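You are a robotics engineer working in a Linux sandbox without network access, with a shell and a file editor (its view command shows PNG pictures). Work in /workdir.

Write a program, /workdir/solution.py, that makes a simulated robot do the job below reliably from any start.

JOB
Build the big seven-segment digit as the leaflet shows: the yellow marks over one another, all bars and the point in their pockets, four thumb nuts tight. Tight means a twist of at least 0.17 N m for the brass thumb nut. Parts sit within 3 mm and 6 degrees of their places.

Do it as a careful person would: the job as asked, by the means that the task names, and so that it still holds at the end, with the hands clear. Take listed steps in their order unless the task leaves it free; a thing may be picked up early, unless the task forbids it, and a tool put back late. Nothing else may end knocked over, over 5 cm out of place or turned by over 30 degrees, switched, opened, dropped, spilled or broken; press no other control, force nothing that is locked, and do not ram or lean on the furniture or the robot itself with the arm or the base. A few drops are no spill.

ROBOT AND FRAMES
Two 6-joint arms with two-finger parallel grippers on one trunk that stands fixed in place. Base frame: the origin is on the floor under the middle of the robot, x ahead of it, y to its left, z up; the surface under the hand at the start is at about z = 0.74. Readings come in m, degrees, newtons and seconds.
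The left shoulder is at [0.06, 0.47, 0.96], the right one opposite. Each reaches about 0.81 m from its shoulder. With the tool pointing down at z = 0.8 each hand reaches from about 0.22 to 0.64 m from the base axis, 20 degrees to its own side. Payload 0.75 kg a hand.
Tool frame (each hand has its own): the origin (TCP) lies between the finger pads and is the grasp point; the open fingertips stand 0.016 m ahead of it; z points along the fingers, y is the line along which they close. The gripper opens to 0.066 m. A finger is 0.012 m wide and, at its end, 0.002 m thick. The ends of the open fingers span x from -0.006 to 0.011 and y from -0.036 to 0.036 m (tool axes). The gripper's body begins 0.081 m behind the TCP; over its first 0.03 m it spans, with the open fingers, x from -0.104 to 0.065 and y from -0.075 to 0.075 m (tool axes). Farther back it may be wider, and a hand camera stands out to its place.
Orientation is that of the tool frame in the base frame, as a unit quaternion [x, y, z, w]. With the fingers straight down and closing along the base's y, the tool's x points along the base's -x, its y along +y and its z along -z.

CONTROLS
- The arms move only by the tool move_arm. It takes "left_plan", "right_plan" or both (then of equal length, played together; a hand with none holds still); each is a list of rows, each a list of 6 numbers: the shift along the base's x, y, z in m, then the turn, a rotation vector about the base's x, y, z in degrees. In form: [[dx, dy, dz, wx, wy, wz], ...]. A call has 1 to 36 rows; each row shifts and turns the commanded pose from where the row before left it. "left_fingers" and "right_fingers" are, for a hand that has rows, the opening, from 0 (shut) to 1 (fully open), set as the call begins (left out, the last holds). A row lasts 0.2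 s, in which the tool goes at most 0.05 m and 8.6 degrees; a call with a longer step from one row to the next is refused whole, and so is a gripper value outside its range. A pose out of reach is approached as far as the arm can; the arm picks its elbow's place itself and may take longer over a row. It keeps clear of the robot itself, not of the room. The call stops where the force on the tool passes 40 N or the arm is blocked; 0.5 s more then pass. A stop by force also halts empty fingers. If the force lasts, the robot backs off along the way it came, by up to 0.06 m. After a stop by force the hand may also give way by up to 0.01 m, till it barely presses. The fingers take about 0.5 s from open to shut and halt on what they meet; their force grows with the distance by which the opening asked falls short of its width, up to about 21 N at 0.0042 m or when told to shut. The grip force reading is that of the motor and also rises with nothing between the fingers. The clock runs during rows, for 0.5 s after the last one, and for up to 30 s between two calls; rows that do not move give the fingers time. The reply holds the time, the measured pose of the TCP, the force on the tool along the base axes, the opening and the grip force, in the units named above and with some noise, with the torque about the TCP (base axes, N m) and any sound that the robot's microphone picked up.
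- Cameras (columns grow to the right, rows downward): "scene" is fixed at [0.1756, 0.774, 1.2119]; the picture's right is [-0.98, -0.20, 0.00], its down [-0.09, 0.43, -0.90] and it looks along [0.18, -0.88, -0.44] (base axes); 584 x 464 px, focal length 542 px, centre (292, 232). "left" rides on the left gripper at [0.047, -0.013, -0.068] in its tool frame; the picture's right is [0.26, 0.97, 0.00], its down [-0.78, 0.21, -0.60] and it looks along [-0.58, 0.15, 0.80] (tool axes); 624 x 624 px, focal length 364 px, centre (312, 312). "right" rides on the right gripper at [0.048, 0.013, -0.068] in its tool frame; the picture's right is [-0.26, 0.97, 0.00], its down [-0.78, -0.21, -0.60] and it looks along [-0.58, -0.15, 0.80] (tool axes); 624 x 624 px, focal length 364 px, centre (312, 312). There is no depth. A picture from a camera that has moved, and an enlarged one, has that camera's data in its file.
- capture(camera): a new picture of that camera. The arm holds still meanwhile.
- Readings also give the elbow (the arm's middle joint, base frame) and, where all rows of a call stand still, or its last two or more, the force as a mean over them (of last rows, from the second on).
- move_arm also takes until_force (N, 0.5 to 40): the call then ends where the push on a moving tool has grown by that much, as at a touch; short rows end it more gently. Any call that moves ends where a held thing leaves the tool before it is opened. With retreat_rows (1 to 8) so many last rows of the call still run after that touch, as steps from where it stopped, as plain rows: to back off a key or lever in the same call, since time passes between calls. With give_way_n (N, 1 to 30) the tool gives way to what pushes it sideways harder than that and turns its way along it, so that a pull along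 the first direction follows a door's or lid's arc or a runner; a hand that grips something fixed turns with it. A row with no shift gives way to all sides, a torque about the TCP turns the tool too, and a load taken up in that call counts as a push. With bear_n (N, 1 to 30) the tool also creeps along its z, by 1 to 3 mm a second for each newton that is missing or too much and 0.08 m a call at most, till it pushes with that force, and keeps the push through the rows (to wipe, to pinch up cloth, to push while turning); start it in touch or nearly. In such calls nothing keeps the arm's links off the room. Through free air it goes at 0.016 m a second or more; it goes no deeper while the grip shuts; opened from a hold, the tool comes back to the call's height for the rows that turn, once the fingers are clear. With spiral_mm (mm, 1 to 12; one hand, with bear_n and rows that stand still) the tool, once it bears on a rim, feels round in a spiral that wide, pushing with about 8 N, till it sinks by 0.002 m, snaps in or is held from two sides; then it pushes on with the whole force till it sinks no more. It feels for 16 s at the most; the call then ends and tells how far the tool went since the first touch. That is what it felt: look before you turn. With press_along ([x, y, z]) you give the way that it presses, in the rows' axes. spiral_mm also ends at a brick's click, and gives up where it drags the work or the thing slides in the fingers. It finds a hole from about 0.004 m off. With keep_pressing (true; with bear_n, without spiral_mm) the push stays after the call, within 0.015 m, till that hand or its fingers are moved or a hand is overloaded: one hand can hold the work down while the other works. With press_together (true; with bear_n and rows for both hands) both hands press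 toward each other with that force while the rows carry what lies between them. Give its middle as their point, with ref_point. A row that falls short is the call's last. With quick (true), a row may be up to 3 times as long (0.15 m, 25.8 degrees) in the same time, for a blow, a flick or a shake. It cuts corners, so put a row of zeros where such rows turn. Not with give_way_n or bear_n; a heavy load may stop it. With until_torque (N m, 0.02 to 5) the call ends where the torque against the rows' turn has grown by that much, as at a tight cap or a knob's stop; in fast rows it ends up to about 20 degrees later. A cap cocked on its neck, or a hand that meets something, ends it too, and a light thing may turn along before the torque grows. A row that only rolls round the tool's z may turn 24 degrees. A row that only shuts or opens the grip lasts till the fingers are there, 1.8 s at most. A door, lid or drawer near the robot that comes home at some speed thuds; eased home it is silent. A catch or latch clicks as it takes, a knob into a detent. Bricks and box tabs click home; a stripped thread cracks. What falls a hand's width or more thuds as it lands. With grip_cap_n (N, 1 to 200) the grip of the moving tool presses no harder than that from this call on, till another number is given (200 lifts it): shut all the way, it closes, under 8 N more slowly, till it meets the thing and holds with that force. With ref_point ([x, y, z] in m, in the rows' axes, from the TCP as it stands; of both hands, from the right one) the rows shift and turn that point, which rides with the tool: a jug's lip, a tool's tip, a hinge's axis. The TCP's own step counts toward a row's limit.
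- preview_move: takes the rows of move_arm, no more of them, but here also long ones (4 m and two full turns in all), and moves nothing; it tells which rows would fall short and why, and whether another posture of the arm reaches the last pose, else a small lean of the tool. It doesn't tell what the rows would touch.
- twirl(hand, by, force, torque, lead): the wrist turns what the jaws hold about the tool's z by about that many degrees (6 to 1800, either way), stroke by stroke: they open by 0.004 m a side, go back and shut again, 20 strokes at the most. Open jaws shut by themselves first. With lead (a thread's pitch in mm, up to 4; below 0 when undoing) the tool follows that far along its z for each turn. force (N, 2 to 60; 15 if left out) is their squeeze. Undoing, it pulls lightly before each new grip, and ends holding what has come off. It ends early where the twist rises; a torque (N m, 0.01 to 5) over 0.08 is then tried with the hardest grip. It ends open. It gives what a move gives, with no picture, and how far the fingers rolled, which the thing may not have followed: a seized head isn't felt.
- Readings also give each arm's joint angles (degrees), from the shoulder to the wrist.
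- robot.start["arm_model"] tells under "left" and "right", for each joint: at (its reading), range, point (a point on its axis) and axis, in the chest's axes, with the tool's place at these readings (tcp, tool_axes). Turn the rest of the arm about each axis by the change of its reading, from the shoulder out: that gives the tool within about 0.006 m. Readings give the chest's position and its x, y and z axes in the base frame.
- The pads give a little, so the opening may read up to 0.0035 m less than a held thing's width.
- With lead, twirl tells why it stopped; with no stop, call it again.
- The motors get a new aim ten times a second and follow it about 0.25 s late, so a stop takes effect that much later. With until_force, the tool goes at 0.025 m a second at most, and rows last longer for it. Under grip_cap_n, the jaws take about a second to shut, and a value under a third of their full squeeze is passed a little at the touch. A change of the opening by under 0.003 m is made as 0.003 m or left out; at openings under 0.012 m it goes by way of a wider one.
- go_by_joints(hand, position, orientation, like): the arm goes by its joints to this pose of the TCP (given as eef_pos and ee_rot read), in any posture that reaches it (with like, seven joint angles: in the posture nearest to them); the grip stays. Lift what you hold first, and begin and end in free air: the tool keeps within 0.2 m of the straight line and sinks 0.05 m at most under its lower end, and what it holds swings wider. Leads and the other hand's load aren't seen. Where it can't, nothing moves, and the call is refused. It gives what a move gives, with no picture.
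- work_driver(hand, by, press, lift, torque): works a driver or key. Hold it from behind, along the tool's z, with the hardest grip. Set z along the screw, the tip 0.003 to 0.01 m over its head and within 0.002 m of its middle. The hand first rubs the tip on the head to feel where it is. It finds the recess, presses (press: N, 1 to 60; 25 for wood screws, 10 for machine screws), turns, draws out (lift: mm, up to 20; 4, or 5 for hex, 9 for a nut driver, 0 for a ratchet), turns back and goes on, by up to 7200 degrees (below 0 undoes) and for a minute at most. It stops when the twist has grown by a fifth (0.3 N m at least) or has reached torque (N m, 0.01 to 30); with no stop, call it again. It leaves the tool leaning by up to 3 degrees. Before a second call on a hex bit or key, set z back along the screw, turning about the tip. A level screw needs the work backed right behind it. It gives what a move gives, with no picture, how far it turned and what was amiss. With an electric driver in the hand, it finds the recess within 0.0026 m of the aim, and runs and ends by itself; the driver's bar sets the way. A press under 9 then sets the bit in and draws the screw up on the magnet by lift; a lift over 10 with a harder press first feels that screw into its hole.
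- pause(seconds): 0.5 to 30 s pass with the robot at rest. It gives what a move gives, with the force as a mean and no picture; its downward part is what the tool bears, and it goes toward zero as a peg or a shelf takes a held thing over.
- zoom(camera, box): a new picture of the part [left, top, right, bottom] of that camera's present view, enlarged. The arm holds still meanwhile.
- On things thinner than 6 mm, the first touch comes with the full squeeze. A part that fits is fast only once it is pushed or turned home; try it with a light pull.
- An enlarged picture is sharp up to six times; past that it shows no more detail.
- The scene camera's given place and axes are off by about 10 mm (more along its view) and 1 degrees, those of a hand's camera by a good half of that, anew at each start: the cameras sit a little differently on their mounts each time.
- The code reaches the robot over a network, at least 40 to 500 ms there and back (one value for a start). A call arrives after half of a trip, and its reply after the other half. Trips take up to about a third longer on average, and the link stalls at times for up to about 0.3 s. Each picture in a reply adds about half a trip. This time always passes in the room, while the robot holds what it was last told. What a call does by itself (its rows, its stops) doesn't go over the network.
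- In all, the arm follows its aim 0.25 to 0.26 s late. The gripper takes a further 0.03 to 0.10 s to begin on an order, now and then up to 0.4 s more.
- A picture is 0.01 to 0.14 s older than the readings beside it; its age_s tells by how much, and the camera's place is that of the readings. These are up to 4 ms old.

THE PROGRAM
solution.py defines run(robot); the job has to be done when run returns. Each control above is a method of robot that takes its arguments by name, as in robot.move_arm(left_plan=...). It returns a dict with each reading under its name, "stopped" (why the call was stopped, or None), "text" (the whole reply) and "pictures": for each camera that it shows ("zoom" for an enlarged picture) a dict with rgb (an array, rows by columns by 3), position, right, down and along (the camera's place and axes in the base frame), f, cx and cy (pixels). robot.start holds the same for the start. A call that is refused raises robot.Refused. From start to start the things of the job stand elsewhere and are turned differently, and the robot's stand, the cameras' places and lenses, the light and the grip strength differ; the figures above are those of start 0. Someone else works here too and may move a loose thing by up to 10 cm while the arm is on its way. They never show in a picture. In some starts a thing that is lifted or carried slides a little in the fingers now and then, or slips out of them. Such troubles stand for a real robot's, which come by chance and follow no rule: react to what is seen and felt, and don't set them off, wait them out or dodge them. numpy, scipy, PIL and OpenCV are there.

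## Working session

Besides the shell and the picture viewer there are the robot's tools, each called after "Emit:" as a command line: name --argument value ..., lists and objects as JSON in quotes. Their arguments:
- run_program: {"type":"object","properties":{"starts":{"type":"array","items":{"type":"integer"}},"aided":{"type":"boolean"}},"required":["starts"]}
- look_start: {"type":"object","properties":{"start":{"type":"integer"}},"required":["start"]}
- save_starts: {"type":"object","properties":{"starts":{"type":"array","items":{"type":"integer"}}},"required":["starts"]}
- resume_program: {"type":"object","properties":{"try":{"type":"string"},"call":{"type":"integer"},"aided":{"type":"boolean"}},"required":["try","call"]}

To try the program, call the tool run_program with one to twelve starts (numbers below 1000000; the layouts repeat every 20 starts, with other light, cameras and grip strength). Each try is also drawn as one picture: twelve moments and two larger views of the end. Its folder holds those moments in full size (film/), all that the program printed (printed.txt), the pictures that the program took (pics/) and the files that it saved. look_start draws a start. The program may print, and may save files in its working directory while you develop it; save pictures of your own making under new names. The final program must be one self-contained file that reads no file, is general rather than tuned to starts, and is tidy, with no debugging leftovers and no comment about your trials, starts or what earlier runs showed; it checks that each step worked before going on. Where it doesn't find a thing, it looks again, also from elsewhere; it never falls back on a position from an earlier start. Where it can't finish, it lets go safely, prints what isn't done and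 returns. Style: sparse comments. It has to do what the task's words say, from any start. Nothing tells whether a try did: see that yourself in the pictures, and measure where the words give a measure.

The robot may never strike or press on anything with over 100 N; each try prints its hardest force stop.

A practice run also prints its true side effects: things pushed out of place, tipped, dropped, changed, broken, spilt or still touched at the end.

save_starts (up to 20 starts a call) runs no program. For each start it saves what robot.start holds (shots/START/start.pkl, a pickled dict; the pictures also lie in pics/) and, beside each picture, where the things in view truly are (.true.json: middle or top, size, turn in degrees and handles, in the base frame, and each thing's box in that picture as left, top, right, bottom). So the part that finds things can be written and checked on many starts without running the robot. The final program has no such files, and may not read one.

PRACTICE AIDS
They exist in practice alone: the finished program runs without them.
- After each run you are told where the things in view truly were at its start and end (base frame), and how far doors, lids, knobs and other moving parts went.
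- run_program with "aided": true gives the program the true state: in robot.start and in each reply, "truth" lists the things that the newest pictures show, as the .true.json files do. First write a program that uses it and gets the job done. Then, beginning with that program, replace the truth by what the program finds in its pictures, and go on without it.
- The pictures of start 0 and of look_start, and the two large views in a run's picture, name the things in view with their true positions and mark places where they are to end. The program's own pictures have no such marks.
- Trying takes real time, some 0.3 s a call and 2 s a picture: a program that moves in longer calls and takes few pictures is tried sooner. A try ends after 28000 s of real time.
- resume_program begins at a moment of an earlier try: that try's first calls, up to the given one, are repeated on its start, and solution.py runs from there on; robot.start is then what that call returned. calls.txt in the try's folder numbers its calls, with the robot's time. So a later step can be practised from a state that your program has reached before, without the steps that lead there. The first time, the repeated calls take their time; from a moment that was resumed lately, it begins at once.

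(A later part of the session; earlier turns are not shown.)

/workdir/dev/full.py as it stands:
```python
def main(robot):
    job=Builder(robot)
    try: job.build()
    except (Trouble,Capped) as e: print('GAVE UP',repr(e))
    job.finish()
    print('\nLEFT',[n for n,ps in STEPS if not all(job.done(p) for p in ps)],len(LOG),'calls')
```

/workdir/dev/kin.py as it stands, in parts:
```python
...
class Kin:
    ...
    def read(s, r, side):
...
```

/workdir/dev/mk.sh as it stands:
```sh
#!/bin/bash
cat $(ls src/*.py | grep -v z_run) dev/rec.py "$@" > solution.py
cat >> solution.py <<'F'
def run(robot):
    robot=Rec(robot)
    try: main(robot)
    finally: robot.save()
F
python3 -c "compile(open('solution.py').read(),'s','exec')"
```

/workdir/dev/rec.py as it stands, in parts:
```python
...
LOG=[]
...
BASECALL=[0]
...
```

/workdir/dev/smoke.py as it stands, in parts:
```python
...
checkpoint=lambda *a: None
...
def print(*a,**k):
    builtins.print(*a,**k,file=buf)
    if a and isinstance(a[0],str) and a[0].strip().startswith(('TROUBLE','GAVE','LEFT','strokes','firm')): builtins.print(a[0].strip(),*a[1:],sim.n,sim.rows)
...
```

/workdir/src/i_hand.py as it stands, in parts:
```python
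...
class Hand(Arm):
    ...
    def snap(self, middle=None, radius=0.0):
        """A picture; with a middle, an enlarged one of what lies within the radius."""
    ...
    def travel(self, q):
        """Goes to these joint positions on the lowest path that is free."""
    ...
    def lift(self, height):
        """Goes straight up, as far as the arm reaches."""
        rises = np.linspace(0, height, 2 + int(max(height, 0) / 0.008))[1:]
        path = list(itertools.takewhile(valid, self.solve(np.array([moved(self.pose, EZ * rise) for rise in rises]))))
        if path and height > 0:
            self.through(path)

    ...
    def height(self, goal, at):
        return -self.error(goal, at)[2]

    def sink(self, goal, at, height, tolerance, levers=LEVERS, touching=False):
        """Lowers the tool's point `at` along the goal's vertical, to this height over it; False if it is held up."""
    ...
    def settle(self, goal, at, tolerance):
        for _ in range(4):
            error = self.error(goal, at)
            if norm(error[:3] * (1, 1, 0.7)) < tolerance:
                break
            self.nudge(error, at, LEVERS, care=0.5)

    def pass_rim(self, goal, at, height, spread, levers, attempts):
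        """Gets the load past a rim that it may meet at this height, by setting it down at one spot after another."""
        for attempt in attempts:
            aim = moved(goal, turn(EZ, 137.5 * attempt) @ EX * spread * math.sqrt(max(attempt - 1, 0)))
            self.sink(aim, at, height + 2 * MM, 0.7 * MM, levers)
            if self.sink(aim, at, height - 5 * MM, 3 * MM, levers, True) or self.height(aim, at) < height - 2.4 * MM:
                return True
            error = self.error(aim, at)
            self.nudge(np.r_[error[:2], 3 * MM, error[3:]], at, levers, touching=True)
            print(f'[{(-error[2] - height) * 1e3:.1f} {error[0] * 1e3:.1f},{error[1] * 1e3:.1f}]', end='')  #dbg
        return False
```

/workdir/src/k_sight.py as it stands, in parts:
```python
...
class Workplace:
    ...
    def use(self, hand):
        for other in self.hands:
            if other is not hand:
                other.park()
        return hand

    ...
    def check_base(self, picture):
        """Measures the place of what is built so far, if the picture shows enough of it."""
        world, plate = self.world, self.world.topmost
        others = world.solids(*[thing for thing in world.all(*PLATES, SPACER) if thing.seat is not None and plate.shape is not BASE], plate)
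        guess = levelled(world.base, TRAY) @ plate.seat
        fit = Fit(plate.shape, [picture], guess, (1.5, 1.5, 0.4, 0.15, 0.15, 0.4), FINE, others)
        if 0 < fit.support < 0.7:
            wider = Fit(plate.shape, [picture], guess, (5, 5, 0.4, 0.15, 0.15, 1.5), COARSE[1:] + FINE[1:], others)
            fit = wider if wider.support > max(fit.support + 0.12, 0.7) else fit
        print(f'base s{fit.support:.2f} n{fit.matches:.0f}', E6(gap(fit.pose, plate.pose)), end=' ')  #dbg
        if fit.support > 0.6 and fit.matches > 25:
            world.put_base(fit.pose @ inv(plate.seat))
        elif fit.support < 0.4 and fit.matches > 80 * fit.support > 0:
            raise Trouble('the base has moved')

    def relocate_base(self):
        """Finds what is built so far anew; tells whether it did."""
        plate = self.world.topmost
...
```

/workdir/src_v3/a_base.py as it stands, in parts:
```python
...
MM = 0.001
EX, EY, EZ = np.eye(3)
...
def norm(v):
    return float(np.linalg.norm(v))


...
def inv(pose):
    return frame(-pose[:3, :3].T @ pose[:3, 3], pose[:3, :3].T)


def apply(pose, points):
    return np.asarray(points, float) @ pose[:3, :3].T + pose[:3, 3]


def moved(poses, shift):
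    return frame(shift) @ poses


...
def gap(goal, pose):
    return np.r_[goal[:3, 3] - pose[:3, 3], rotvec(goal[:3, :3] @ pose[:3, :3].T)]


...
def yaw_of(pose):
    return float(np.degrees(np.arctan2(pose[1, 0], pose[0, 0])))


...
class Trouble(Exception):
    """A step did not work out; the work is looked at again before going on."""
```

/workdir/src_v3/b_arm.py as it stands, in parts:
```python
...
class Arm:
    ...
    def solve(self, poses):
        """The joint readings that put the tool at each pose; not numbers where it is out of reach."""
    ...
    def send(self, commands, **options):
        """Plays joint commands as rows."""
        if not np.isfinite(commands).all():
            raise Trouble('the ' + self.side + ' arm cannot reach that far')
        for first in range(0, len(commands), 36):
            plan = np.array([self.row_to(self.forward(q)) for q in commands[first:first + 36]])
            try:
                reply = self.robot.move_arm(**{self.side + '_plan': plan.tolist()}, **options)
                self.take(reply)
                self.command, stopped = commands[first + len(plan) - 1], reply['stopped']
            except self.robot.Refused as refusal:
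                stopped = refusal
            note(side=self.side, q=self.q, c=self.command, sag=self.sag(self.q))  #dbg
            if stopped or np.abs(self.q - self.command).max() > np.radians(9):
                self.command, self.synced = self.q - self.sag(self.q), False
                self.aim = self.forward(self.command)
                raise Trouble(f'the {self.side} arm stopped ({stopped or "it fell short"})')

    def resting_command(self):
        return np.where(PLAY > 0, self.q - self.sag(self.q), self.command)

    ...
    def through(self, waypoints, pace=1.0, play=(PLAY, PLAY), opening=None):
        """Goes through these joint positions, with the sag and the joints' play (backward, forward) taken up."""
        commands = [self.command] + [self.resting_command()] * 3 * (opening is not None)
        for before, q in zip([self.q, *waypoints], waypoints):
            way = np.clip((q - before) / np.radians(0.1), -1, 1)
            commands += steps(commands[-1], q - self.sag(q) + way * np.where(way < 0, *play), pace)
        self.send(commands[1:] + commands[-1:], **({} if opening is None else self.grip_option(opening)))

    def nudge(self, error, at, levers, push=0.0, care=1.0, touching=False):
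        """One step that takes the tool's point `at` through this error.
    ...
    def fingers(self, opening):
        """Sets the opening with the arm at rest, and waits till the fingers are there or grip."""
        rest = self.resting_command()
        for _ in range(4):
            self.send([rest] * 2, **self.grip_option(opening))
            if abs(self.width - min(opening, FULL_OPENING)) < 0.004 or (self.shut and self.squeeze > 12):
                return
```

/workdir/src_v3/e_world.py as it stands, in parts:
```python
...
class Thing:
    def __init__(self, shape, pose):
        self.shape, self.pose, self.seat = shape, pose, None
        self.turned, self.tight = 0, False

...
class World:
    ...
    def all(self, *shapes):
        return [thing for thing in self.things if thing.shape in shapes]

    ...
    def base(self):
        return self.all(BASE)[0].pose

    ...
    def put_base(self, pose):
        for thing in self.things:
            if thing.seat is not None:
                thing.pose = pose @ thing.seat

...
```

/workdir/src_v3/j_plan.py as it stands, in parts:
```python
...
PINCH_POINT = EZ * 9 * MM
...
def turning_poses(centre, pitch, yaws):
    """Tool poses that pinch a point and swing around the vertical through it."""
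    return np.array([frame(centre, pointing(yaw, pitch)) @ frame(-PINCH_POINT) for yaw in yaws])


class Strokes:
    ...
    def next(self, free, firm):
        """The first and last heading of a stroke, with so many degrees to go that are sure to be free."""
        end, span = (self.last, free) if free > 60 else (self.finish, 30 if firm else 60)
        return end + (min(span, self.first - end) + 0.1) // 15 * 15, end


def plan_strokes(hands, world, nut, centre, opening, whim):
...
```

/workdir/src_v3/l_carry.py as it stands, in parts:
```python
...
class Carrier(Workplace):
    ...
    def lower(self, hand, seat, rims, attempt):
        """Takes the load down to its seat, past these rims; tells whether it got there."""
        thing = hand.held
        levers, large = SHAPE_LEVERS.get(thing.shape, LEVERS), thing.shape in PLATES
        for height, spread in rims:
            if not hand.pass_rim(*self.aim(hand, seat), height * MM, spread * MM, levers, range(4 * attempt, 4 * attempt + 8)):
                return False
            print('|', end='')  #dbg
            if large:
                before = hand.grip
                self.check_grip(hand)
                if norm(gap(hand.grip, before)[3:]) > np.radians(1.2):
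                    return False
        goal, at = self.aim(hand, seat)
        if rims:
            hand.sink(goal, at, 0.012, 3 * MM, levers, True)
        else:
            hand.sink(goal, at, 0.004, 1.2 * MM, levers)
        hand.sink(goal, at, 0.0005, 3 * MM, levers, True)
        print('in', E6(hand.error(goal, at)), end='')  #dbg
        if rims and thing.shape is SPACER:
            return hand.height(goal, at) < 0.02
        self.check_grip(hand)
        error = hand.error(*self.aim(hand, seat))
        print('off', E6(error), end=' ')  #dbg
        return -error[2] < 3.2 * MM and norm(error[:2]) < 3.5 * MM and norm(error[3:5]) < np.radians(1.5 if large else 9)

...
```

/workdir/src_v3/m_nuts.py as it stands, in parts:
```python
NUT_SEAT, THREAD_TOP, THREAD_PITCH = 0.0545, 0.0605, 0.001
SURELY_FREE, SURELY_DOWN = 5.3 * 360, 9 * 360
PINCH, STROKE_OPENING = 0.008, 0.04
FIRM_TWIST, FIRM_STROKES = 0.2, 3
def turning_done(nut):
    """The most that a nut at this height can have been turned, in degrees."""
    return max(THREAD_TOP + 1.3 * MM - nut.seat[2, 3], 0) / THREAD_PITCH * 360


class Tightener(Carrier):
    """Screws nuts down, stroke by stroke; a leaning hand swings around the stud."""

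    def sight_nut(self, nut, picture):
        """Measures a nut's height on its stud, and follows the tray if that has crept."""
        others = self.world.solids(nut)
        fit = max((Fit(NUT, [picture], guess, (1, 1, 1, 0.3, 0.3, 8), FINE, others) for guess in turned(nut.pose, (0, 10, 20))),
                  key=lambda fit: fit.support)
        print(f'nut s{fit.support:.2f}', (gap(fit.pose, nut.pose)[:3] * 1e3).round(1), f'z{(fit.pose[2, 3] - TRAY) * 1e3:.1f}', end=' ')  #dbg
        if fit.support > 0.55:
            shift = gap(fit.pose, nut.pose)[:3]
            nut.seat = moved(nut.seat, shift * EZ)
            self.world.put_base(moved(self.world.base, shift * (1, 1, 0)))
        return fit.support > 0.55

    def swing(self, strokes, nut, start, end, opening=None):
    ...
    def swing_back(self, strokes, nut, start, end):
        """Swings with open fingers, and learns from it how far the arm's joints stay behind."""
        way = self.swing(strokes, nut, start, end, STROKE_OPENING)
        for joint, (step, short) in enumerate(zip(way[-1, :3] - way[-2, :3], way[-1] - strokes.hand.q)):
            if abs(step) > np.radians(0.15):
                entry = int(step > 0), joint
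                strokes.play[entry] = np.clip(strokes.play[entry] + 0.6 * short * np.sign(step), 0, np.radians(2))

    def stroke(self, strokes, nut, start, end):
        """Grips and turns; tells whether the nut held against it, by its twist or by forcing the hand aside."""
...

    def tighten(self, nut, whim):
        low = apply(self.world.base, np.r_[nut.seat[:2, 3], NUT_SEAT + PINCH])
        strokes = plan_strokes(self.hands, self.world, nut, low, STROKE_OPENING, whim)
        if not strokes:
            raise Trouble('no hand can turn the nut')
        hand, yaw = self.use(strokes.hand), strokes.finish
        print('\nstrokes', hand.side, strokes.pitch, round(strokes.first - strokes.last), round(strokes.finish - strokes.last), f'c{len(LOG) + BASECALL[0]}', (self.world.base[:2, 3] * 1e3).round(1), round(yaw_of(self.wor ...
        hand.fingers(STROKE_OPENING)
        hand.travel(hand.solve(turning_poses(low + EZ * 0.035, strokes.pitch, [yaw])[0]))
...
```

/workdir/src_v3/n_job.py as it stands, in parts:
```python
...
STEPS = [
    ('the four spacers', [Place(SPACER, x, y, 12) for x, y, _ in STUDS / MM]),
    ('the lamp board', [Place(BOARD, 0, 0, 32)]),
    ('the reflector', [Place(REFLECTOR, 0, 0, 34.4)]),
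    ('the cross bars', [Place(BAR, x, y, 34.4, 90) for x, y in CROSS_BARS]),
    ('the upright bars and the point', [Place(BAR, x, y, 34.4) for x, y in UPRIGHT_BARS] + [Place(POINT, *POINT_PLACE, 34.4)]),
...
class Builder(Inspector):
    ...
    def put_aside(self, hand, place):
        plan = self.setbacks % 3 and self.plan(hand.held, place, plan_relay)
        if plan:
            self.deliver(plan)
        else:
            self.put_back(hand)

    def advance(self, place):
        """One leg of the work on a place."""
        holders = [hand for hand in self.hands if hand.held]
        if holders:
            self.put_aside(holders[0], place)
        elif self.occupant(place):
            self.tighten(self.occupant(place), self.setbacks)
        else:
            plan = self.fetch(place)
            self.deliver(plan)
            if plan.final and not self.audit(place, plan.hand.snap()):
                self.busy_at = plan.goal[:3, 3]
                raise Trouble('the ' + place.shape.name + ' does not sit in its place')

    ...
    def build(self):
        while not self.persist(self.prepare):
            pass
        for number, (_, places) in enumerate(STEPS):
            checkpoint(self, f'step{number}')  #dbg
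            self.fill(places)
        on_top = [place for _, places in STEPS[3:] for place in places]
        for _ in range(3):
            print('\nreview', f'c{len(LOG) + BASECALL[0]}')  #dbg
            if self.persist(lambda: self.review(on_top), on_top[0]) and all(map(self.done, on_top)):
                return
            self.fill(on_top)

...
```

```bash
cd /workdir/src; python3 - <<'E'
def sub(f,a,b):
    s=open(f).read(); assert s.count(a)==1,(f,a,s.count(a)); open(f,'w').write(s.replace(a,b))
# NaN waypoints
sub('b_arm.py','''        if not np.isfinite(commands).all():
            raise Trouble('the ' + self.side + ' arm cannot reach that far')
        for first''','''        for first''')
sub('b_arm.py','''        commands = [self.command] + [self.resting_command()]''','''        if not np.isfinite(waypoints).all():
            raise Trouble('the ' + self.side + ' arm cannot reach that far')
        commands = [self.command] + [self.resting_command()]''')
sub('e_world.py','self.turned, self.tight = 0, False','self.turned, self.enough, self.tight = 0, np.inf, False')
sub('j_plan.py','(self.finish, 30 if firm else 60)','(self.finish, 30 if firm or abs(self.pitch) > 25 else 60)')
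sub('k_sight.py','''"""Measures the place of what is built so far, if the picture shows enough of it."""''','''"""Measures the place of what is built so far; tells whether the picture showed enough of it."""''')
sub('k_sight.py','''            world.put_base(fit.pose @ inv(plate.seat))
        elif fit.support < 0.4 and fit.matches > 80 * fit.support > 0:
            raise Trouble('the base has moved')
''','''            world.put_base(fit.pose @ inv(plate.seat))
            return True
        if fit.support < 0.4 and fit.matches > 80 * fit.support > 0:
            raise Trouble('the base has moved')
        return False
''')
sub('l_carry.py','''        hand.sink(goal, at, 0.0005, 3 * MM, levers, True)
        print('in\'''','''        for _ in range(4 if rims else 1):
            if hand.sink(goal, at, 0.0005, 3 * MM, levers, True) or hand.height(goal, at) < 3 * MM or not rims:
                break
            hand.ease(goal, at, 1.5 * MM, levers)
            print('~', end='')  #dbg
        print('in\'''')
sub('l_carry.py','range(4 if rims else 1)','range(4)')
sub('i_hand.py','''            error = self.error(aim, at)
            self.nudge(np.r_[error[:2], 3 * MM, error[3:]], at, levers, touching=True)
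            print(f'[{(-error[2] - height) * 1e3:.1f} {error[0] * 1e3:.1f},{error[1] * 1e3:.1f}]', end='')  #dbg
''','''            error = self.error(aim, at)  #dbg
            self.ease(aim, at, 3 * MM, levers)
            print(f'[{(-error[2] - height) * 1e3:.1f} {error[0] * 1e3:.1f},{error[1] * 1e3:.1f}]', end='')  #dbg
''')
sub('i_hand.py','''    def pass_rim(self''','''    def ease(self, goal, at, rise, levers):
        """Takes the load off what holds it up, and back over the goal."""
        error = self.error(goal, at)
        self.nudge(np.r_[error[:2], rise, error[3:]], at, levers, touching=True)

    def pass_rim(self''')
sub('n_job.py','''            self.put_aside(holders[0], place)
''','''            self.put_aside(holders[0], place)
            self.relocate_base()
''')
sub('n_job.py','''        for number, (_, places) in enumerate(STEPS):
            checkpoint(self, f'step{number}')  #dbg
''','''        for _, places in STEPS:
            checkpoint(self, f'step{[p for _, p in STEPS].index(places)}')  #dbg
''')
# nuts
sub('m_nuts.py','''SURELY_FREE, SURELY_DOWN = 5.3 * 360, 9 * 360
''','''SURELY_FREE, SNUG, AMPLE, UTMOST = np.array([5.3, 6.1, 6.9, 9]) * 360
''')
sub('m_nuts.py','''        """Measures a nut's height on its stud, and follows the tray if that has crept."""''','''        """Measures a nut's height on its stud and follows the tray if that has crept; tells how well the nut was seen."""''')
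sub('m_nuts.py','''        if fit.support > 0.55:
            shift = gap(fit.pose, nut.pose)[:3]
            nut.seat = moved(nut.seat, shift * EZ)
            self.world.put_base(moved(self.world.base, shift * (1, 1, 0)))
        return fit.support > 0.55
''','''        if fit.support > 0.5:
            shift = gap(fit.pose, nut.pose)[:3]
            nut.seat = moved(nut.seat, shift * EZ)
            self.world.put_base(moved(self.world.base, shift * (1, 1, 0)))
            if turning_left(nut) < 360:
                nut.enough = min(nut.enough, max(nut.turned + turning_left(nut) + 400, AMPLE))
        return fit.support
''')
sub('m_nuts.py','''class Tightener(Carrier):''','''def turning_left(nut):
    """About how far a nut at this height has still to be turned, in degrees."""
    return (nut.seat[2, 3] - NUT_SEAT) / THREAD_PITCH * 360


class Tightener(Carrier):''')
s=open('m_nuts.py').read(); i=s.index('    def tighten(self')
open('m_nuts.py','w').write(s[:i]+'''    def run_down(self, strokes, nut):
        """Turns till the nut holds against several strokes or, where that is not felt, well past the thread's end."""
        firm, yaw, sighted, best_seen = 0, strokes.finish, nut.turned, 0
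        while nut.turned < (SNUG if firm >= FIRM_STROKES else min(nut.enough, UTMOST)):
            free = min(SURELY_FREE - nut.turned, turning_left(nut) + 180)
            start, end = strokes.next(free, firm)
            print('\\n  ', round(nut.turned), end=' ')  #dbg
            self.swing_back(strokes, nut, yaw, start)
            if nut.turned - sighted >= (200 if free > 60 else 120) or firm:
                seen, sighted = self.sight_nut(nut, strokes.hand.snap()), nut.turned
                print([(x['yaw'], x['centre'][2]) for x in LOG[-1][2].get('truth', []) if 'nut' in x['name'] and norm(np.array(x['centre']) - nut.middle) < .03], end='')  #dbg
                best_seen = max(best_seen, seen)
                if seen < 0.68 * best_seen:
                    raise Trouble('the nut has moved with the tray')
            held = self.stroke(strokes, nut, start, end) and free <= 60
            firm, yaw = max(firm + (1 if held else -1), 0), end
        print('firm', firm)  #dbg

    def tighten(self, nut, whim):
        low = apply(self.world.base, np.r_[nut.seat[:2, 3], NUT_SEAT + PINCH])
        strokes = plan_strokes(self.hands, self.world, nut, low, STROKE_OPENING, whim)
        if not strokes:
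            raise Trouble('no hand can turn the nut')
        hand = self.use(strokes.hand)
        print('\\nstrokes', hand.side, strokes.pitch, round(strokes.first - strokes.last), round(strokes.finish - strokes.last), f'c{len(LOG) + BASECALL[0]}', (self.world.base[:2, 3] * 1e3).round(1), round(yaw_of(self.world.base), 1))  #dbg
        hand.fingers(STROKE_OPENING)
        hand.travel(hand.solve(turning_poses(low + EZ * 0.035, strokes.pitch, [strokes.finish])[0]))
        picture = hand.snap()
        self.check_base(picture)
        if self.sight_nut(nut, picture) < 0.5:
            raise Trouble('the nut is not on its stud')
        hand.sink(turning_poses(apply(nut.pose, EZ * PINCH), strokes.pitch, [strokes.finish])[0], PINCH_POINT, 0.0, 1.5 * MM)
        self.run_down(strokes, nut)
        hand.fingers(STROKE_OPENING)
        hand.lift(0.04)
        picture = hand.snap()
        self.sight_nut(nut, picture)
        nut.tight = turning_left(nut) < 3 * 360
        if not nut.tight:
            nut.turned, nut.enough = turning_done(nut), np.inf
            raise Trouble('the nut has not run down its thread')
        if not self.check_base(picture):
            self.relocate_base()
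''')
E
cd ../dev; python3 smoke.py 032_start210 1 0 | tail -12; python3 smoke.py 032_start210 2 0.004 | tail -22
```

```text
strokes right -45.0 38 8 c56 [544.2 -77.8] 0.5 607 3433
firm 3 852 5459
strokes right -37.5 90 38 c56 [544.2 -77.8] 0.5 912 5890
firm 3 1030 7308
strokes right 0.0 300 142 c56 [544.2 -77.8] 0.5 1063 7555
firm 3 1135 8388
strokes right 0.0 300 142 c56 [544.2 -77.8] 0.5 1169 8660
firm 3 1242 9478
LEFT [] 1250 9555
TROUBLE the left arm stopped (the held thing left the tool) c56  243 1522
strokes right -45.0 38 8 c56 [544.2 -77.8] 0.5 639 3734
firm 3 884 5760
strokes right -37.5 90 38 c56 [544.2 -77.8] 0.5 944 6175
firm 3 1062 7612
strokes right 0.0 300 142 c56 [544.2 -77.8] 0.5 1094 7857
TROUBLE the right arm stopped (force) c56  1113 8136
strokes right 0.0 300 142 c56 [544.2 -77.8] 0.5 1120 8164
TROUBLE the right arm stopped (force) c56  1165 8692
strokes right 0.0 300 142 c56 [544.2 -77.8] 0.5 1172 8724
firm 3 1194 8838
strokes right 0.0 300 142 c56 [544.2 -77.8] 0.5 1228 9110
firm 3 1301 9928
LEFT [] 1312 10013
```

```bash
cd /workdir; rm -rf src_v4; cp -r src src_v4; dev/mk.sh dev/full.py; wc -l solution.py
```

```text
2121 solution.py
```

Emit:
run_program --starts '[503,504,506,507,509,511,512,513,514,516,517,518]' --aided true

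```text
start 503: the program ran to its end; ended at 3190 s after 1395 calls; force stops 0; side effects: none; picture: runs/037_start503/film.png
truly, at the start (base frame, m): green lamp board middle [0.485, 0.125, 0.765], turned -90.0 degrees; black reflector middle [0.485, -0.185, 0.759], turned -90.0 degrees; red decimal point middle [0.573, -0.393, 0.76], turned 62.0 degrees; red segment bar middle [0.395, -0.295, 0.76], turned -90.0 degrees; red segment bar middle [0.398, -0.383, 0.76], turned -54.0 degrees; red segment bar middle [0.447, -0.295, 0.76], turned -90.0 degrees; red segment bar middle [0.442, -0.384, 0.76], turned -87.0 degrees; red segment bar middle [0.499, -0.295, 0.76], turned -90.0 degrees; red segment bar middle [0.499, -0.37, 0.76], turned -90.0 degrees; red segment bar middle [0.567, -0.3, 0.76], turned -74.0 degrees; white spacer middle [0.491, 0.252, 0.759], turned -47.0 degrees; white spacer middle [0.447, 0.278, 0.759], turned 3.0 degrees; white spacer middle [0.403, 0.337, 0.759], turned -86.0 degrees; white spacer middle [0.572, 0.28, 0.759], turned -56.0 degrees; brass thumb nut middle [0.449, 0.342, 0.756], turned 27.0 degrees; brass thumb nut middle [0.549, 0.358, 0.751], turned 147.0 degrees
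truly, at the end (base frame, m): green lamp board middle [0.486, -0.024, 0.789], turned -85.0 degrees; black reflector middle [0.487, -0.024, 0.793], turned -85.0 degrees; red decimal point middle [0.435, -0.076, 0.794], turned -142.0 degrees; red segment bar middle [0.461, -0.054, 0.794], turned -175.0 degrees; red segment bar middle [0.456, 0.002, 0.794], turned 5.0 degrees; red segment bar middle [0.486, -0.024, 0.794], turned -85.0 degrees; red segment bar middle [0.517, -0.049, 0.794], turned -175.0 degrees; red segment bar middle [0.542, -0.019, 0.794], turned -85.0 degrees; red segment bar middle [0.512, 0.006, 0.794], turned -175.0 degrees; red segment bar middle [0.431, -0.029, 0.794], turned -85.0 degrees; white spacer middle [0.574, 0.032, 0.771], turned -22.0 degrees; white spacer middle [0.39, 0.016, 0.771], turned 161.0 degrees; brass thumb nut middle [0.39, 0.016, 0.811], turned 100.0 degrees; brass thumb nut middle [0.399, -0.08, 0.811], turned -60.0 degrees; brass thumb nut middle [0.574, 0.032, 0.811], turned -88.0 degrees; brass thumb nut middle [0.582, -0.063, 0.811], turned 10.0 degrees
TROUBLE the nut has moved with the tray c847 
TROUBLE the right arm stopped (stopped in row 10 (right hand): the held thing left the tool; the c c936 
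TROUBLE the nut is not where it was c1268 
LEFT [] 1396 calls

start 504: the program ran to its end; ended at 2580 s after 1250 calls; force stops 0; side effects: none; picture: runs/037_start504/film.png
truly, at the start (base frame, m): green lamp board middle [0.404, 0.122, 0.764], turned 92.0 degrees; black reflector middle [0.485, -0.185, 0.759], turned -90.0 degrees; red decimal point middle [0.551, -0.37, 0.76], turned 90.0 degrees; red segment bar middle [0.395, -0.295, 0.76], turned -90.0 degrees; red segment bar middle [0.395, -0.37, 0.76], turned -90.0 degrees; red segment bar middle [0.447, -0.295, 0.76], turned -90.0 degrees; red segment bar middle [0.449, -0.384, 0.76], turned 127.0 degrees; red segment bar middle [0.499, -0.295, 0.76], turned -90.0 degrees; red segment bar middle [0.499, -0.37, 0.76], turned -90.0 degrees; red segment bar middle [0.55, -0.326, 0.76], turned -179.0 degrees; white spacer middle [0.401, 0.232, 0.759], turned 90.0 degrees; white spacer middle [0.456, 0.374, 0.75], turned 0.0 degrees; white spacer middle [0.517, 0.371, 0.747], turned 180.0 degrees; white spacer middle [0.569, 0.232, 0.759], turned 90.0 degrees; brass thumb nut middle [0.407, 0.349, 0.756], turned 136.0 degrees; brass thumb nut middle [0.514, 0.311, 0.756], turned -29.0 degrees
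truly, at the end (base frame, m): green lamp board middle [0.491, -0.031, 0.789], turned -91.0 degrees; black reflector middle [0.49, -0.032, 0.793], turned -91.0 degrees; red decimal point middle [0.434, -0.079, 0.794], turned 72.0 degrees; red segment bar middle [0.434, -0.031, 0.794], turned -91.0 degrees; red segment bar middle [0.463, -0.004, 0.794], turned 179.0 degrees; red segment bar middle [0.49, -0.031, 0.794], turned -91.0 degrees; red segment bar middle [0.462, -0.059, 0.794], turned -1.0 degrees; red segment bar middle [0.546, -0.032, 0.794], turned -91.0 degrees; red segment bar middle [0.519, -0.004, 0.794], turned -1.0 degrees; red segment bar middle [0.518, -0.06, 0.794], turned -1.0 degrees; white spacer middle [0.4, 0.018, 0.771], turned 148.0 degrees; white spacer middle [0.583, 0.015, 0.771], turned 108.0 degrees; brass thumb nut middle [0.398, -0.078, 0.811], turned -23.0 degrees; brass thumb nut middle [0.399, 0.018, 0.811], turned -36.0 degrees; brass thumb nut middle [0.583, 0.015, 0.811], turned 74.0 degrees; brass thumb nut middle [0.582, -0.081, 0.811], turned -87.0 degrees
LEFT [] 1251 calls

start 506: the program ran to its end; ended at 3217 s after 1674 calls; force stops 0; side effects: none; picture: runs/037_start506/film.png
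truly, at the start (base frame, m): green lamp board middle [0.485, 0.125, 0.765], turned -90.0 degrees; black reflector middle [0.485, -0.185, 0.759], turned -90.0 degrees; red decimal point middle [0.57, -0.296, 0.76], turned -34.0 degrees; red segment bar middle [0.395, -0.295, 0.76], turned -90.0 degrees; red segment bar middle [0.395, -0.37, 0.76], turned -90.0 degrees; red segment bar middle [0.447, -0.295, 0.76], turned -90.0 degrees; red segment bar middle [0.455, -0.363, 0.76], turned -81.0 degrees; red segment bar middle [0.499, -0.295, 0.76], turned -90.0 degrees; red segment bar middle [0.575, -0.389, 0.76], turned -126.0 degrees; red segment bar middle [0.549, -0.341, 0.76], turned 174.0 degrees; white spacer middle [0.513, 0.337, 0.759], turned -18.0 degrees; white spacer middle [0.529, 0.209, 0.759], turned 9.0 degrees; white spacer middle [0.536, 0.26, 0.759], turned 46.0 degrees; white spacer middle [0.561, 0.227, 0.759], turned -22.0 degrees; brass thumb nut middle [0.423, 0.298, 0.756], turned -14.0 degrees; brass thumb nut middle [0.436, 0.374, 0.747], turned -2.0 degrees
truly, at the end (base frame, m): green lamp board middle [0.502, -0.021, 0.789], turned -93.0 degrees; black reflector middle [0.502, -0.021, 0.793], turned -93.0 degrees; red decimal point middle [0.444, -0.066, 0.794], turned -23.0 degrees; red segment bar middle [0.472, -0.048, 0.794], turned 177.0 degrees; red segment bar middle [0.528, -0.05, 0.794], turned 177.0 degrees; red segment bar middle [0.501, -0.021, 0.794], turned -93.0 degrees; red segment bar middle [0.53, 0.005, 0.794], turned 177.0 degrees; red segment bar middle [0.557, -0.023, 0.794], turned -93.0 degrees; red segment bar middle [0.475, 0.008, 0.794], turned 177.0 degrees; red segment bar middle [0.445, -0.019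, 0.794], turned 87.0 degrees; white spacer middle [0.408, -0.064, 0.771], turned -173.0 degrees; white spacer middle [0.596, 0.023, 0.771], turned 20.0 degrees; white spacer middle [0.412, 0.031, 0.771], turned 128.0 degrees; brass thumb nut middle [0.592, -0.073, 0.811], turned -24.0 degrees; brass thumb nut middle [0.408, -0.065, 0.811], turned 172.0 degrees; brass thumb nut middle [0.413, 0.031, 0.811], turned 156.0 degrees
TROUBLE the right arm stopped (stopped in row 5 (right hand): the held thing left the tool; the co c883 
TROUBLE the fingers slipped off the nut c1480 
TROUBLE the fingers slipped off the nut c1498 
TROUBLE the fingers slipped off the nut c1515 
TROUBLE the fingers slipped off the nut c1533 
TROUBLE the fingers slipped off the nut c1553 
TROUBLE the fingers slipped off the nut c1571 
TROUBLE the fingers slipped off the nut c1588 
TROUBLE the fingers slipped off the nut c1605 
TROUBLE the fingers slipped off the nut c1624 
TROUBLE the fingers slipped off the nut c1642 
LEFT [] 1675 calls

start 507: the program ran to its end; ended at 2586 s after 1193 calls; force stops 0; side effects: none; picture: runs/037_start507/film.png
truly, at the start (base frame, m): green lamp board middle [0.435, 0.125, 0.765], turned -90.0 degrees; black reflector middle [0.435, -0.185, 0.759], turned -90.0 degrees; red decimal point middle [0.51, -0.349, 0.76], turned -52.0 degrees; red segment bar middle [0.345, -0.295, 0.76], turned -90.0 degrees; red segment bar middle [0.35, -0.352, 0.76], turned -179.0 degrees; red segment bar middle [0.397, -0.295, 0.76], turned -90.0 degrees; red segment bar middle [0.397, -0.37, 0.76], turned -90.0 degrees; red segment bar middle [0.449, -0.295, 0.76], turned -90.0 degrees; red segment bar middle [0.449, -0.37, 0.76], turned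 -90.0 degrees; red segment bar middle [0.501, -0.295, 0.76], turned -90.0 degrees; white spacer middle [0.354, 0.371, 0.75], turned 94.0 degrees; white spacer middle [0.425, 0.37, 0.747], turned 2.0 degrees; white spacer middle [0.385, 0.295, 0.759], turned -102.0 degrees; white spacer middle [0.516, 0.261, 0.759], turned -82.0 degrees; brass thumb nut middle [0.389, 0.216, 0.756], turned 5.0 degrees; brass thumb nut middle [0.502, 0.358, 0.751], turned 146.0 degrees
truly, at the end (base frame, m): green lamp board middle [0.452, -0.024, 0.789], turned -88.0 degrees; black reflector middle [0.451, -0.025, 0.793], turned -88.0 degrees; red decimal point middle [0.397, -0.075, 0.794], turned -50.0 degrees; red segment bar middle [0.478, 0.005, 0.794], turned -178.0 degrees; red segment bar middle [0.423, 0.002, 0.794], turned 2.0 degrees; red segment bar middle [0.396, -0.026, 0.794], turned -88.0 degrees; red segment bar middle [0.424, -0.053, 0.794], turned -178.0 degrees; red segment bar middle [0.452, -0.024, 0.794], turned -88.0 degrees; red segment bar middle [0.48, -0.051, 0.794], turned -178.0 degrees; red segment bar middle [0.508, -0.022, 0.794], turned -88.0 degrees; white spacer middle [0.543, 0.027, 0.771], turned 146.0 degrees; brass thumb nut middle [0.546, -0.069, 0.811], turned 151.0 degrees; brass thumb nut middle [0.362, -0.076, 0.811], turned -62.0 degrees; brass thumb nut middle [0.542, 0.027, 0.811], turned -161.0 degrees
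TROUBLE the fingers slipped off the nut c877 
TROUBLE the fingers slipped off the nut c895 
TROUBLE the fingers slipped off the nut c912 
TROUBLE the fingers slipped off the nut c930 
LEFT [] 1194 calls

start 509: the program ran to its end; ended at 2660 s after 1172 calls; force stops 0; side effects: none; picture: runs/037_start509/film.png
truly, at the start (base frame, m): green lamp board middle [0.435, 0.125, 0.765], turned -90.0 degrees; black reflector middle [0.435, -0.185, 0.759], turned -90.0 degrees; red decimal point middle [0.534, -0.388, 0.76], turned -64.0 degrees; red segment bar middle [0.345, -0.295, 0.76], turned -90.0 degrees; red segment bar middle [0.345, -0.37, 0.76], turned -90.0 degrees; red segment bar middle [0.397, -0.295, 0.76], turned -90.0 degrees; red segment bar middle [0.397, -0.37, 0.76], turned -90.0 degrees; red segment bar middle [0.449, -0.295, 0.76], turned -90.0 degrees; red segment bar middle [0.449, -0.37, 0.76], turned -90.0 degrees; red segment bar middle [0.501, -0.295, 0.76], turned -90.0 degrees; white spacer middle [0.366, 0.368, 0.747], turned 166.0 degrees; white spacer middle [0.45, 0.319, 0.759], turned -109.0 degrees; white spacer middle [0.395, 0.303, 0.759], turned -154.0 degrees; white spacer middle [0.519, 0.232, 0.759], turned 90.0 degrees; brass thumb nut middle [0.451, 0.271, 0.756], turned 36.0 degrees; brass thumb nut middle [0.347, 0.248, 0.756], turned -71.0 degrees
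truly, at the end (base frame, m): green lamp board middle [0.441, -0.029, 0.789], turned -91.0 degrees; black reflector middle [0.441, -0.029, 0.793], turned -91.0 degrees; red decimal point middle [0.384, -0.077, 0.794], turned -80.0 degrees; red segment bar middle [0.469, -0.002, 0.794], turned 179.0 degrees; red segment bar middle [0.412, -0.057, 0.794], turned 179.0 degrees; red segment bar middle [0.385, -0.029, 0.794], turned -91.0 degrees; red segment bar middle [0.413, -0.001, 0.794], turned 179.0 degrees; red segment bar middle [0.441, -0.029, 0.794], turned -91.0 degrees; red segment bar middle [0.469, -0.058, 0.794], turned 179.0 degrees; red segment bar middle [0.497, -0.03, 0.794], turned -91.0 degrees; white spacer middle [0.35, 0.02, 0.771], turned -19.0 degrees; white spacer middle [0.534, 0.018, 0.771], turned 119.0 degrees; brass thumb nut middle [0.534, 0.018, 0.811], turned 70.0 degrees; brass thumb nut middle [0.349, -0.076, 0.811], turned 121.0 degrees; brass thumb nut middle [0.35, 0.02, 0.811], turned -26.0 degrees; brass thumb nut middle [0.533, -0.078, 0.811], turned -46.0 degrees
TROUBLE the spacer was missed c184 
TROUBLE the spacer is not where it was c198 
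LEFT [] 1173 calls

start 511: the program ran to its end; ended at 2762 s after 1332 calls; force stops 0; side effects: none; picture: runs/037_start511/film.png
truly, at the start (base frame, m): green lamp board middle [0.435, 0.175, 0.765], turned -90.0 degrees; black reflector middle [0.435, -0.135, 0.759], turned -90.0 degrees; red decimal point middle [0.485, -0.241, 0.76], turned 119.0 degrees; red segment bar middle [0.345, -0.245, 0.76], turned -90.0 degrees; red segment bar middle [0.345, -0.32, 0.76], turned -90.0 degrees; red segment bar middle [0.397, -0.245, 0.76], turned -90.0 degrees; red segment bar middle [0.39, -0.335, 0.76], turned 1.0 degrees; red segment bar middle [0.449, -0.245, 0.76], turned -90.0 degrees; red segment bar middle [0.449, -0.32, 0.76], turned -90.0 degrees; red segment bar middle [0.534, -0.254, 0.76], turned -145.0 degrees; white spacer middle [0.498, 0.396, 0.759], turned 91.0 degrees; white spacer middle [0.459, 0.415, 0.75], turned 26.0 degrees; white spacer middle [0.393, 0.409, 0.75], turned -162.0 degrees; white spacer middle [0.519, 0.282, 0.759], turned 90.0 degrees; brass thumb nut middle [0.342, 0.408, 0.751], turned -59.0 degrees; brass thumb nut middle [0.4, 0.291, 0.756], turned -7.0 degrees
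truly, at the end (base frame, m): green lamp board middle [0.441, 0.02, 0.789], turned -91.0 degrees; black reflector middle [0.441, 0.02, 0.793], turned -91.0 degrees; red decimal point middle [0.384, -0.027, 0.794], turned 118.0 degrees; red segment bar middle [0.385, 0.021, 0.794], turned -91.0 degrees; red segment bar middle [0.414, 0.049, 0.794], turned -1.0 degrees; red segment bar middle [0.441, 0.02, 0.794], turned -91.0 degrees; red segment bar middle [0.412, -0.007, 0.794], turned -1.0 degrees; red segment bar middle [0.497, 0.019, 0.794], turned -91.0 degrees; red segment bar middle [0.468, -0.008, 0.794], turned -1.0 degrees; red segment bar middle [0.469, 0.048, 0.794], turned 179.0 degrees; brass thumb nut middle [0.348, -0.026, 0.811], turned 42.0 degrees; brass thumb nut middle [0.534, 0.066, 0.811], turned 148.0 degrees; brass thumb nut middle [0.35, 0.07, 0.811], turned 8.0 degrees; brass thumb nut middle [0.532, -0.03, 0.811], turned 104.0 degrees
TROUBLE the bar does not go down c602 
LEFT [] 1333 calls

start 512: the program ran to its end; ended at 3257 s after 1404 calls; force stops 0; side effects: none; picture: runs/037_start512/film.png
truly, at the start (base frame, m): green lamp board middle [0.485, 0.075, 0.765], turned -90.0 degrees; black reflector middle [0.485, -0.235, 0.759], turned -90.0 degrees; red decimal point middle [0.573, -0.393, 0.76], turned 33.0 degrees; red segment bar middle [0.395, -0.345, 0.76], turned -90.0 degrees; red segment bar middle [0.395, -0.42, 0.76], turned -90.0 degrees; red segment bar middle [0.447, -0.345, 0.76], turned -90.0 degrees; red segment bar middle [0.447, -0.42, 0.76], turned -90.0 degrees; red segment bar middle [0.499, -0.345, 0.76], turned -90.0 degrees; red segment bar middle [0.518, -0.435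, 0.76], turned -25.0 degrees; red segment bar middle [0.551, -0.345, 0.76], turned -90.0 degrees; white spacer middle [0.401, 0.182, 0.759], turned 90.0 degrees; white spacer middle [0.498, 0.237, 0.759], turned 74.0 degrees; white spacer middle [0.441, 0.24, 0.759], turned -138.0 degrees; white spacer middle [0.332, 0.276, 0.747], turned -90.0 degrees; brass thumb nut middle [0.422, 0.295, 0.756], turned -113.0 degrees; brass thumb nut middle [0.538, 0.221, 0.756], turned -179.0 degrees
truly, at the end (base frame, m): green lamp board middle [0.489, -0.078, 0.789], turned -90.0 degrees; black reflector middle [0.49, -0.078, 0.793], turned -90.0 degrees; red decimal point middle [0.434, -0.127, 0.794], turned 17.0 degrees; red segment bar middle [0.462, -0.106, 0.794], turned 180.0 degrees; red segment bar middle [0.434, -0.078, 0.794], turned -90.0 degrees; red segment bar middle [0.518, -0.051, 0.794], turned 180.0 degrees; red segment bar middle [0.49, -0.078, 0.794], turned -90.0 degrees; red segment bar middle [0.517, -0.106, 0.794], turned 180.0 degrees; red segment bar middle [0.546, -0.078, 0.794], turned -90.0 degrees; white spacer middle [0.582, -0.03, 0.771], turned 130.0 degrees; white spacer middle [0.581, -0.126, 0.771], turned 109.0 degrees; brass thumb nut middle [0.581, -0.126, 0.811], turned 121.0 degrees; brass thumb nut middle [0.582, -0.03, 0.811], turned 147.0 degrees
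LEFT [] 1405 calls

start 513: the program ran to its end; ended at 2493 s after 1090 calls; force stops 0; side effects: none; picture: runs/037_start513/film.png
truly, at the start (base frame, m): green lamp board middle [0.385, 0.175, 0.765], turned -90.0 degrees; black reflector middle [0.385, -0.135, 0.759], turned -90.0 degrees; red decimal point middle [0.451, -0.32, 0.76], turned 90.0 degrees; red segment bar middle [0.295, -0.245, 0.76], turned -90.0 degrees; red segment bar middle [0.292, -0.332, 0.76], turned 153.0 degrees; red segment bar middle [0.347, -0.245, 0.76], turned -90.0 degrees; red segment bar middle [0.347, -0.32, 0.76], turned -90.0 degrees; red segment bar middle [0.399, -0.245, 0.76], turned -90.0 degrees; red segment bar middle [0.414, -0.338, 0.76], turned -79.0 degrees; red segment bar middle [0.451, -0.245, 0.76], turned -90.0 degrees; white spacer middle [0.418, 0.425, 0.75], turned 13.0 degrees; white spacer middle [0.374, 0.365, 0.759], turned 43.0 degrees; white spacer middle [0.34, 0.26, 0.759], turned -98.0 degrees; white spacer middle [0.479, 0.301, 0.759], turned 113.0 degrees; brass thumb nut middle [0.305, 0.305, 0.756], turned -18.0 degrees; brass thumb nut middle [0.352, 0.416, 0.747], turned -84.0 degrees
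truly, at the end (base frame, m): green lamp board middle [0.393, 0.021, 0.789], turned -90.0 degrees; black reflector middle [0.393, 0.021, 0.793], turned -89.0 degrees; red decimal point middle [0.338, -0.028, 0.794], turned -151.0 degrees; red segment bar middle [0.421, 0.049, 0.794], turned 0.0 degrees; red segment bar middle [0.365, 0.048, 0.794], turned 1.0 degrees; red segment bar middle [0.337, 0.02, 0.794], turned -89.0 degrees; red segment bar middle [0.422, -0.007, 0.794], turned -180.0 degrees; red segment bar middle [0.393, 0.021, 0.794], turned -90.0 degrees; red segment bar middle [0.366, -0.007, 0.794], turned -179.0 degrees; red segment bar middle [0.449, 0.021, 0.794], turned -90.0 degrees; white spacer middle [0.301, 0.068, 0.771], turned -2.0 degrees; white spacer middle [0.485, 0.07, 0.771], turned 98.0 degrees; brass thumb nut middle [0.302, -0.028, 0.811], turned -138.0 degrees; brass thumb nut middle [0.301, 0.068, 0.811], turned -130.0 degrees; brass thumb nut middle [0.485, 0.07, 0.811], turned -95.0 degrees
TROUBLE the fingers slipped off the nut c688 
TROUBLE the fingers slipped off the nut c708 
LEFT [] 1091 calls

start 514: the program ran to its end; ended at 2730 s after 1324 calls; force stops 0; side effects: none; picture: runs/037_start514/film.png
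truly, at the start (base frame, m): green lamp board middle [0.485, 0.125, 0.765], turned -90.0 degrees; black reflector middle [0.485, -0.185, 0.759], turned -90.0 degrees; red decimal point middle [0.551, -0.37, 0.76], turned 90.0 degrees; red segment bar middle [0.395, -0.295, 0.76], turned -90.0 degrees; red segment bar middle [0.395, -0.37, 0.76], turned -90.0 degrees; red segment bar middle [0.447, -0.295, 0.76], turned -90.0 degrees; red segment bar middle [0.447, -0.37, 0.76], turned -90.0 degrees; red segment bar middle [0.499, -0.295, 0.76], turned -90.0 degrees; red segment bar middle [0.499, -0.37, 0.76], turned -90.0 degrees; red segment bar middle [0.563, -0.303, 0.76], turned -59.0 degrees; white spacer middle [0.506, 0.249, 0.759], turned 92.0 degrees; white spacer middle [0.548, 0.218, 0.759], turned -37.0 degrees; white spacer middle [0.5, 0.36, 0.75], turned 32.0 degrees; white spacer middle [0.572, 0.359, 0.75], turned 172.0 degrees; brass thumb nut middle [0.449, 0.272, 0.756], turned -66.0 degrees; brass thumb nut middle [0.419, 0.342, 0.756], turned 74.0 degrees
truly, at the end (base frame, m): green lamp board middle [0.488, -0.029, 0.789], turned -91.0 degrees; black reflector middle [0.488, -0.03, 0.793], turned -91.0 degrees; red segment bar middle [0.46, -0.057, 0.794], turned 179.0 degrees; red segment bar middle [0.487, -0.03, 0.794], turned -91.0 degrees; red segment bar middle [0.46, -0.001, 0.794], turned 179.0 degrees; red segment bar middle [0.543, -0.031, 0.794], turned -91.0 degrees; red segment bar middle [0.515, -0.058, 0.794], turned 179.0 degrees; red segment bar middle [0.516, -0.002, 0.794], turned -1.0 degrees; white spacer middle [0.58, 0.017, 0.771], turned -113.0 degrees; brass thumb nut middle [0.581, 0.017, 0.811], turned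 10.0 degrees; brass thumb nut middle [0.395, -0.077, 0.811], turned -96.0 degrees; brass thumb nut middle [0.579, -0.079, 0.811], turned -121.0 degrees
TROUBLE the spacer is not where it was c108 
LEFT [] 1325 calls

start 516: the program ran to its end; ended at 4329 s after 2083 calls; force stops 0; side effects: none; picture: runs/037_start516/film.png
truly, at the start (base frame, m): green lamp board middle [0.435, 0.125, 0.765], turned -90.0 degrees; black reflector middle [0.435, -0.185, 0.759], turned -90.0 degrees; red decimal point middle [0.529, -0.384, 0.76], turned 80.0 degrees; red segment bar middle [0.345, -0.295, 0.76], turned -90.0 degrees; red segment bar middle [0.359, -0.362, 0.76], turned 85.0 degrees; red segment bar middle [0.397, -0.295, 0.76], turned -90.0 degrees; red segment bar middle [0.397, -0.37, 0.76], turned -90.0 degrees; red segment bar middle [0.449, -0.295, 0.76], turned -90.0 degrees; red segment bar middle [0.449, -0.37, 0.76], turned -90.0 degrees; red segment bar middle [0.501, -0.324, 0.76], turned -21.0 degrees; white spacer middle [0.398, 0.299, 0.759], turned -164.0 degrees; white spacer middle [0.388, 0.257, 0.759], turned 170.0 degrees; white spacer middle [0.498, 0.217, 0.759], turned -121.0 degrees; white spacer middle [0.318, 0.308, 0.759], turned -122.0 degrees; brass thumb nut middle [0.471, 0.373, 0.747], turned 153.0 degrees; brass thumb nut middle [0.434, 0.3, 0.756], turned 92.0 degrees
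truly, at the end (base frame, m): green lamp board middle [0.445, -0.037, 0.789], turned -93.0 degrees; black reflector middle [0.445, -0.038, 0.793], turned -92.0 degrees; red decimal point middle [0.387, -0.083, 0.794], turned 64.0 degrees; red segment bar middle [0.445, -0.038, 0.794], turned -92.0 degrees; red segment bar middle [0.416, -0.064, 0.794], turned -2.0 degrees; red segment bar middle [0.418, -0.009, 0.794], turned 177.0 degrees; red segment bar middle [0.471, -0.066, 0.794], turned 178.0 degrees; red segment bar middle [0.5, -0.04, 0.794], turned -92.0 degrees; red segment bar middle [0.474, -0.011, 0.794], turned 177.0 degrees; red segment bar middle [0.389, -0.036, 0.794], turned -92.0 degrees; white spacer middle [0.535, -0.09, 0.771], turned -72.0 degrees; white spacer middle [0.351, -0.081, 0.771], turned 89.0 degrees; brass thumb nut middle [0.534, -0.09, 0.811], turned 67.0 degrees; brass thumb nut middle [0.539, 0.006, 0.811], turned 133.0 degrees; brass thumb nut middle [0.355, 0.015, 0.811], turned 112.0 degrees; brass thumb nut middle [0.351, -0.081, 0.811], turned -53.0 degrees
TROUBLE the fingers slipped off the nut c1086 
TROUBLE the fingers slipped off the nut c1113 
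TROUBLE the bar does not go down c1475 
TROUBLE the bar does not go down c1613 
TROUBLE the bar does not go down c1775 
TROUBLE the bar does not go down c1919 
TROUBLE the bar has moved c1980 
LEFT [] 2084 calls

start 517: the program ran to its end; ended at 2636 s after 1317 calls; force stops 0; side effects: none; picture: runs/037_start517/film.png
truly, at the start (base frame, m): green lamp board middle [0.448, 0.13, 0.765], turned 92.0 degrees; black reflector middle [0.485, -0.185, 0.759], turned -90.0 degrees; red decimal point middle [0.578, -0.374, 0.76], turned -154.0 degrees; red segment bar middle [0.395, -0.295, 0.76], turned -90.0 degrees; red segment bar middle [0.395, -0.37, 0.76], turned -90.0 degrees; red segment bar middle [0.447, -0.295, 0.76], turned -90.0 degrees; red segment bar middle [0.447, -0.37, 0.76], turned -90.0 degrees; red segment bar middle [0.573, -0.285, 0.76], turned -90.0 degrees; red segment bar middle [0.499, -0.37, 0.76], turned -90.0 degrees; red segment bar middle [0.533, -0.296, 0.76], turned -75.0 degrees; white spacer middle [0.389, 0.224, 0.759], turned -98.0 degrees; white spacer middle [0.443, 0.218, 0.759], turned 127.0 degrees; white spacer middle [0.531, 0.259, 0.759], turned 63.0 degrees; white spacer middle [0.569, 0.232, 0.759], turned 90.0 degrees; brass thumb nut middle [0.388, 0.265, 0.756], turned 39.0 degrees; brass thumb nut middle [0.467, 0.328, 0.756], turned -159.0 degrees
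truly, at the end (base frame, m): green lamp board middle [0.489, -0.028, 0.789], turned -91.0 degrees; black reflector middle [0.489, -0.028, 0.793], turned -91.0 degrees; red decimal point middle [0.432, -0.076, 0.794], turned -170.0 degrees; red segment bar middle [0.433, -0.028, 0.794], turned -91.0 degrees; red segment bar middle [0.461, -0.056, 0.794], turned 179.0 degrees; red segment bar middle [0.489, -0.028, 0.794], turned 89.0 degrees; red segment bar middle [0.461, 0.0, 0.794], turned 179.0 degrees; red segment bar middle [0.545, -0.029, 0.794], turned -91.0 degrees; red segment bar middle [0.516, -0.056, 0.794], turned 180.0 degrees; red segment bar middle [0.517, 0.0, 0.794], turned 180.0 degrees; brass thumb nut middle [0.397, -0.076, 0.811], turned -103.0 degrees; brass thumb nut middle [0.398, 0.02, 0.811], turned -36.0 degrees; brass thumb nut middle [0.582, 0.018, 0.811], turned 41.0 degrees; brass thumb nut middle [0.581, -0.078, 0.811], turned 116.0 degrees
TROUBLE the bar does not sit in its place c575 
LEFT [] 1318 calls

start 518: the program ran to its end; ended at 2918 s after 1372 calls; force stops 0; side effects: none; picture: runs/037_start518/film.png
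truly, at the start (base frame, m): green lamp board middle [0.435, 0.175, 0.765], turned -90.0 degrees; black reflector middle [0.435, -0.135, 0.759], turned -90.0 degrees; red decimal point middle [0.534, -0.285, 0.76], turned 119.0 degrees; red segment bar middle [0.342, -0.287, 0.76], turned 6.0 degrees; red segment bar middle [0.341, -0.345, 0.76], turned 151.0 degrees; red segment bar middle [0.397, -0.245, 0.76], turned -90.0 degrees; red segment bar middle [0.397, -0.32, 0.76], turned -90.0 degrees; red segment bar middle [0.449, -0.245, 0.76], turned -90.0 degrees; red segment bar middle [0.449, -0.32, 0.76], turned -90.0 degrees; red segment bar middle [0.501, -0.245, 0.76], turned -90.0 degrees; white spacer middle [0.441, 0.41, 0.75], turned 88.0 degrees; white spacer middle [0.491, 0.42, 0.75], turned 30.0 degrees; white spacer middle [0.341, 0.365, 0.759], turned 8.0 degrees; white spacer middle [0.519, 0.282, 0.759], turned 90.0 degrees; brass thumb nut middle [0.418, 0.274, 0.756], turned -122.0 degrees; brass thumb nut middle [0.394, 0.421, 0.747], turned 124.0 degrees
truly, at the end (base frame, m): green lamp board middle [0.441, 0.018, 0.789], turned -90.0 degrees; black reflector middle [0.44, 0.018, 0.793], turned -90.0 degrees; red decimal point middle [0.384, -0.03, 0.794], turned 105.0 degrees; red segment bar middle [0.469, 0.046, 0.794], turned 0.0 degrees; red segment bar middle [0.413, -0.01, 0.794], turned 180.0 degrees; red segment bar middle [0.385, 0.018, 0.794], turned 90.0 degrees; red segment bar middle [0.413, 0.046, 0.794], turned 180.0 degrees; red segment bar middle [0.44, 0.018, 0.794], turned -90.0 degrees; red segment bar middle [0.468, -0.01, 0.794], turned 180.0 degrees; red segment bar middle [0.496, 0.018, 0.794], turned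 -90.0 degrees; white spacer middle [0.348, 0.066, 0.771], turned -2.0 degrees; white spacer middle [0.533, 0.066, 0.771], turned 71.0 degrees; brass thumb nut middle [0.533, 0.066, 0.811], turned 94.0 degrees; brass thumb nut middle [0.349, -0.03, 0.811], turned -99.0 degrees; brass thumb nut middle [0.533, -0.03, 0.811], turned -18.0 degrees; brass thumb nut middle [0.349, 0.066, 0.811], turned 13.0 degrees
TROUBLE the bar does not go down c647 
LEFT [] 1373 calls
```

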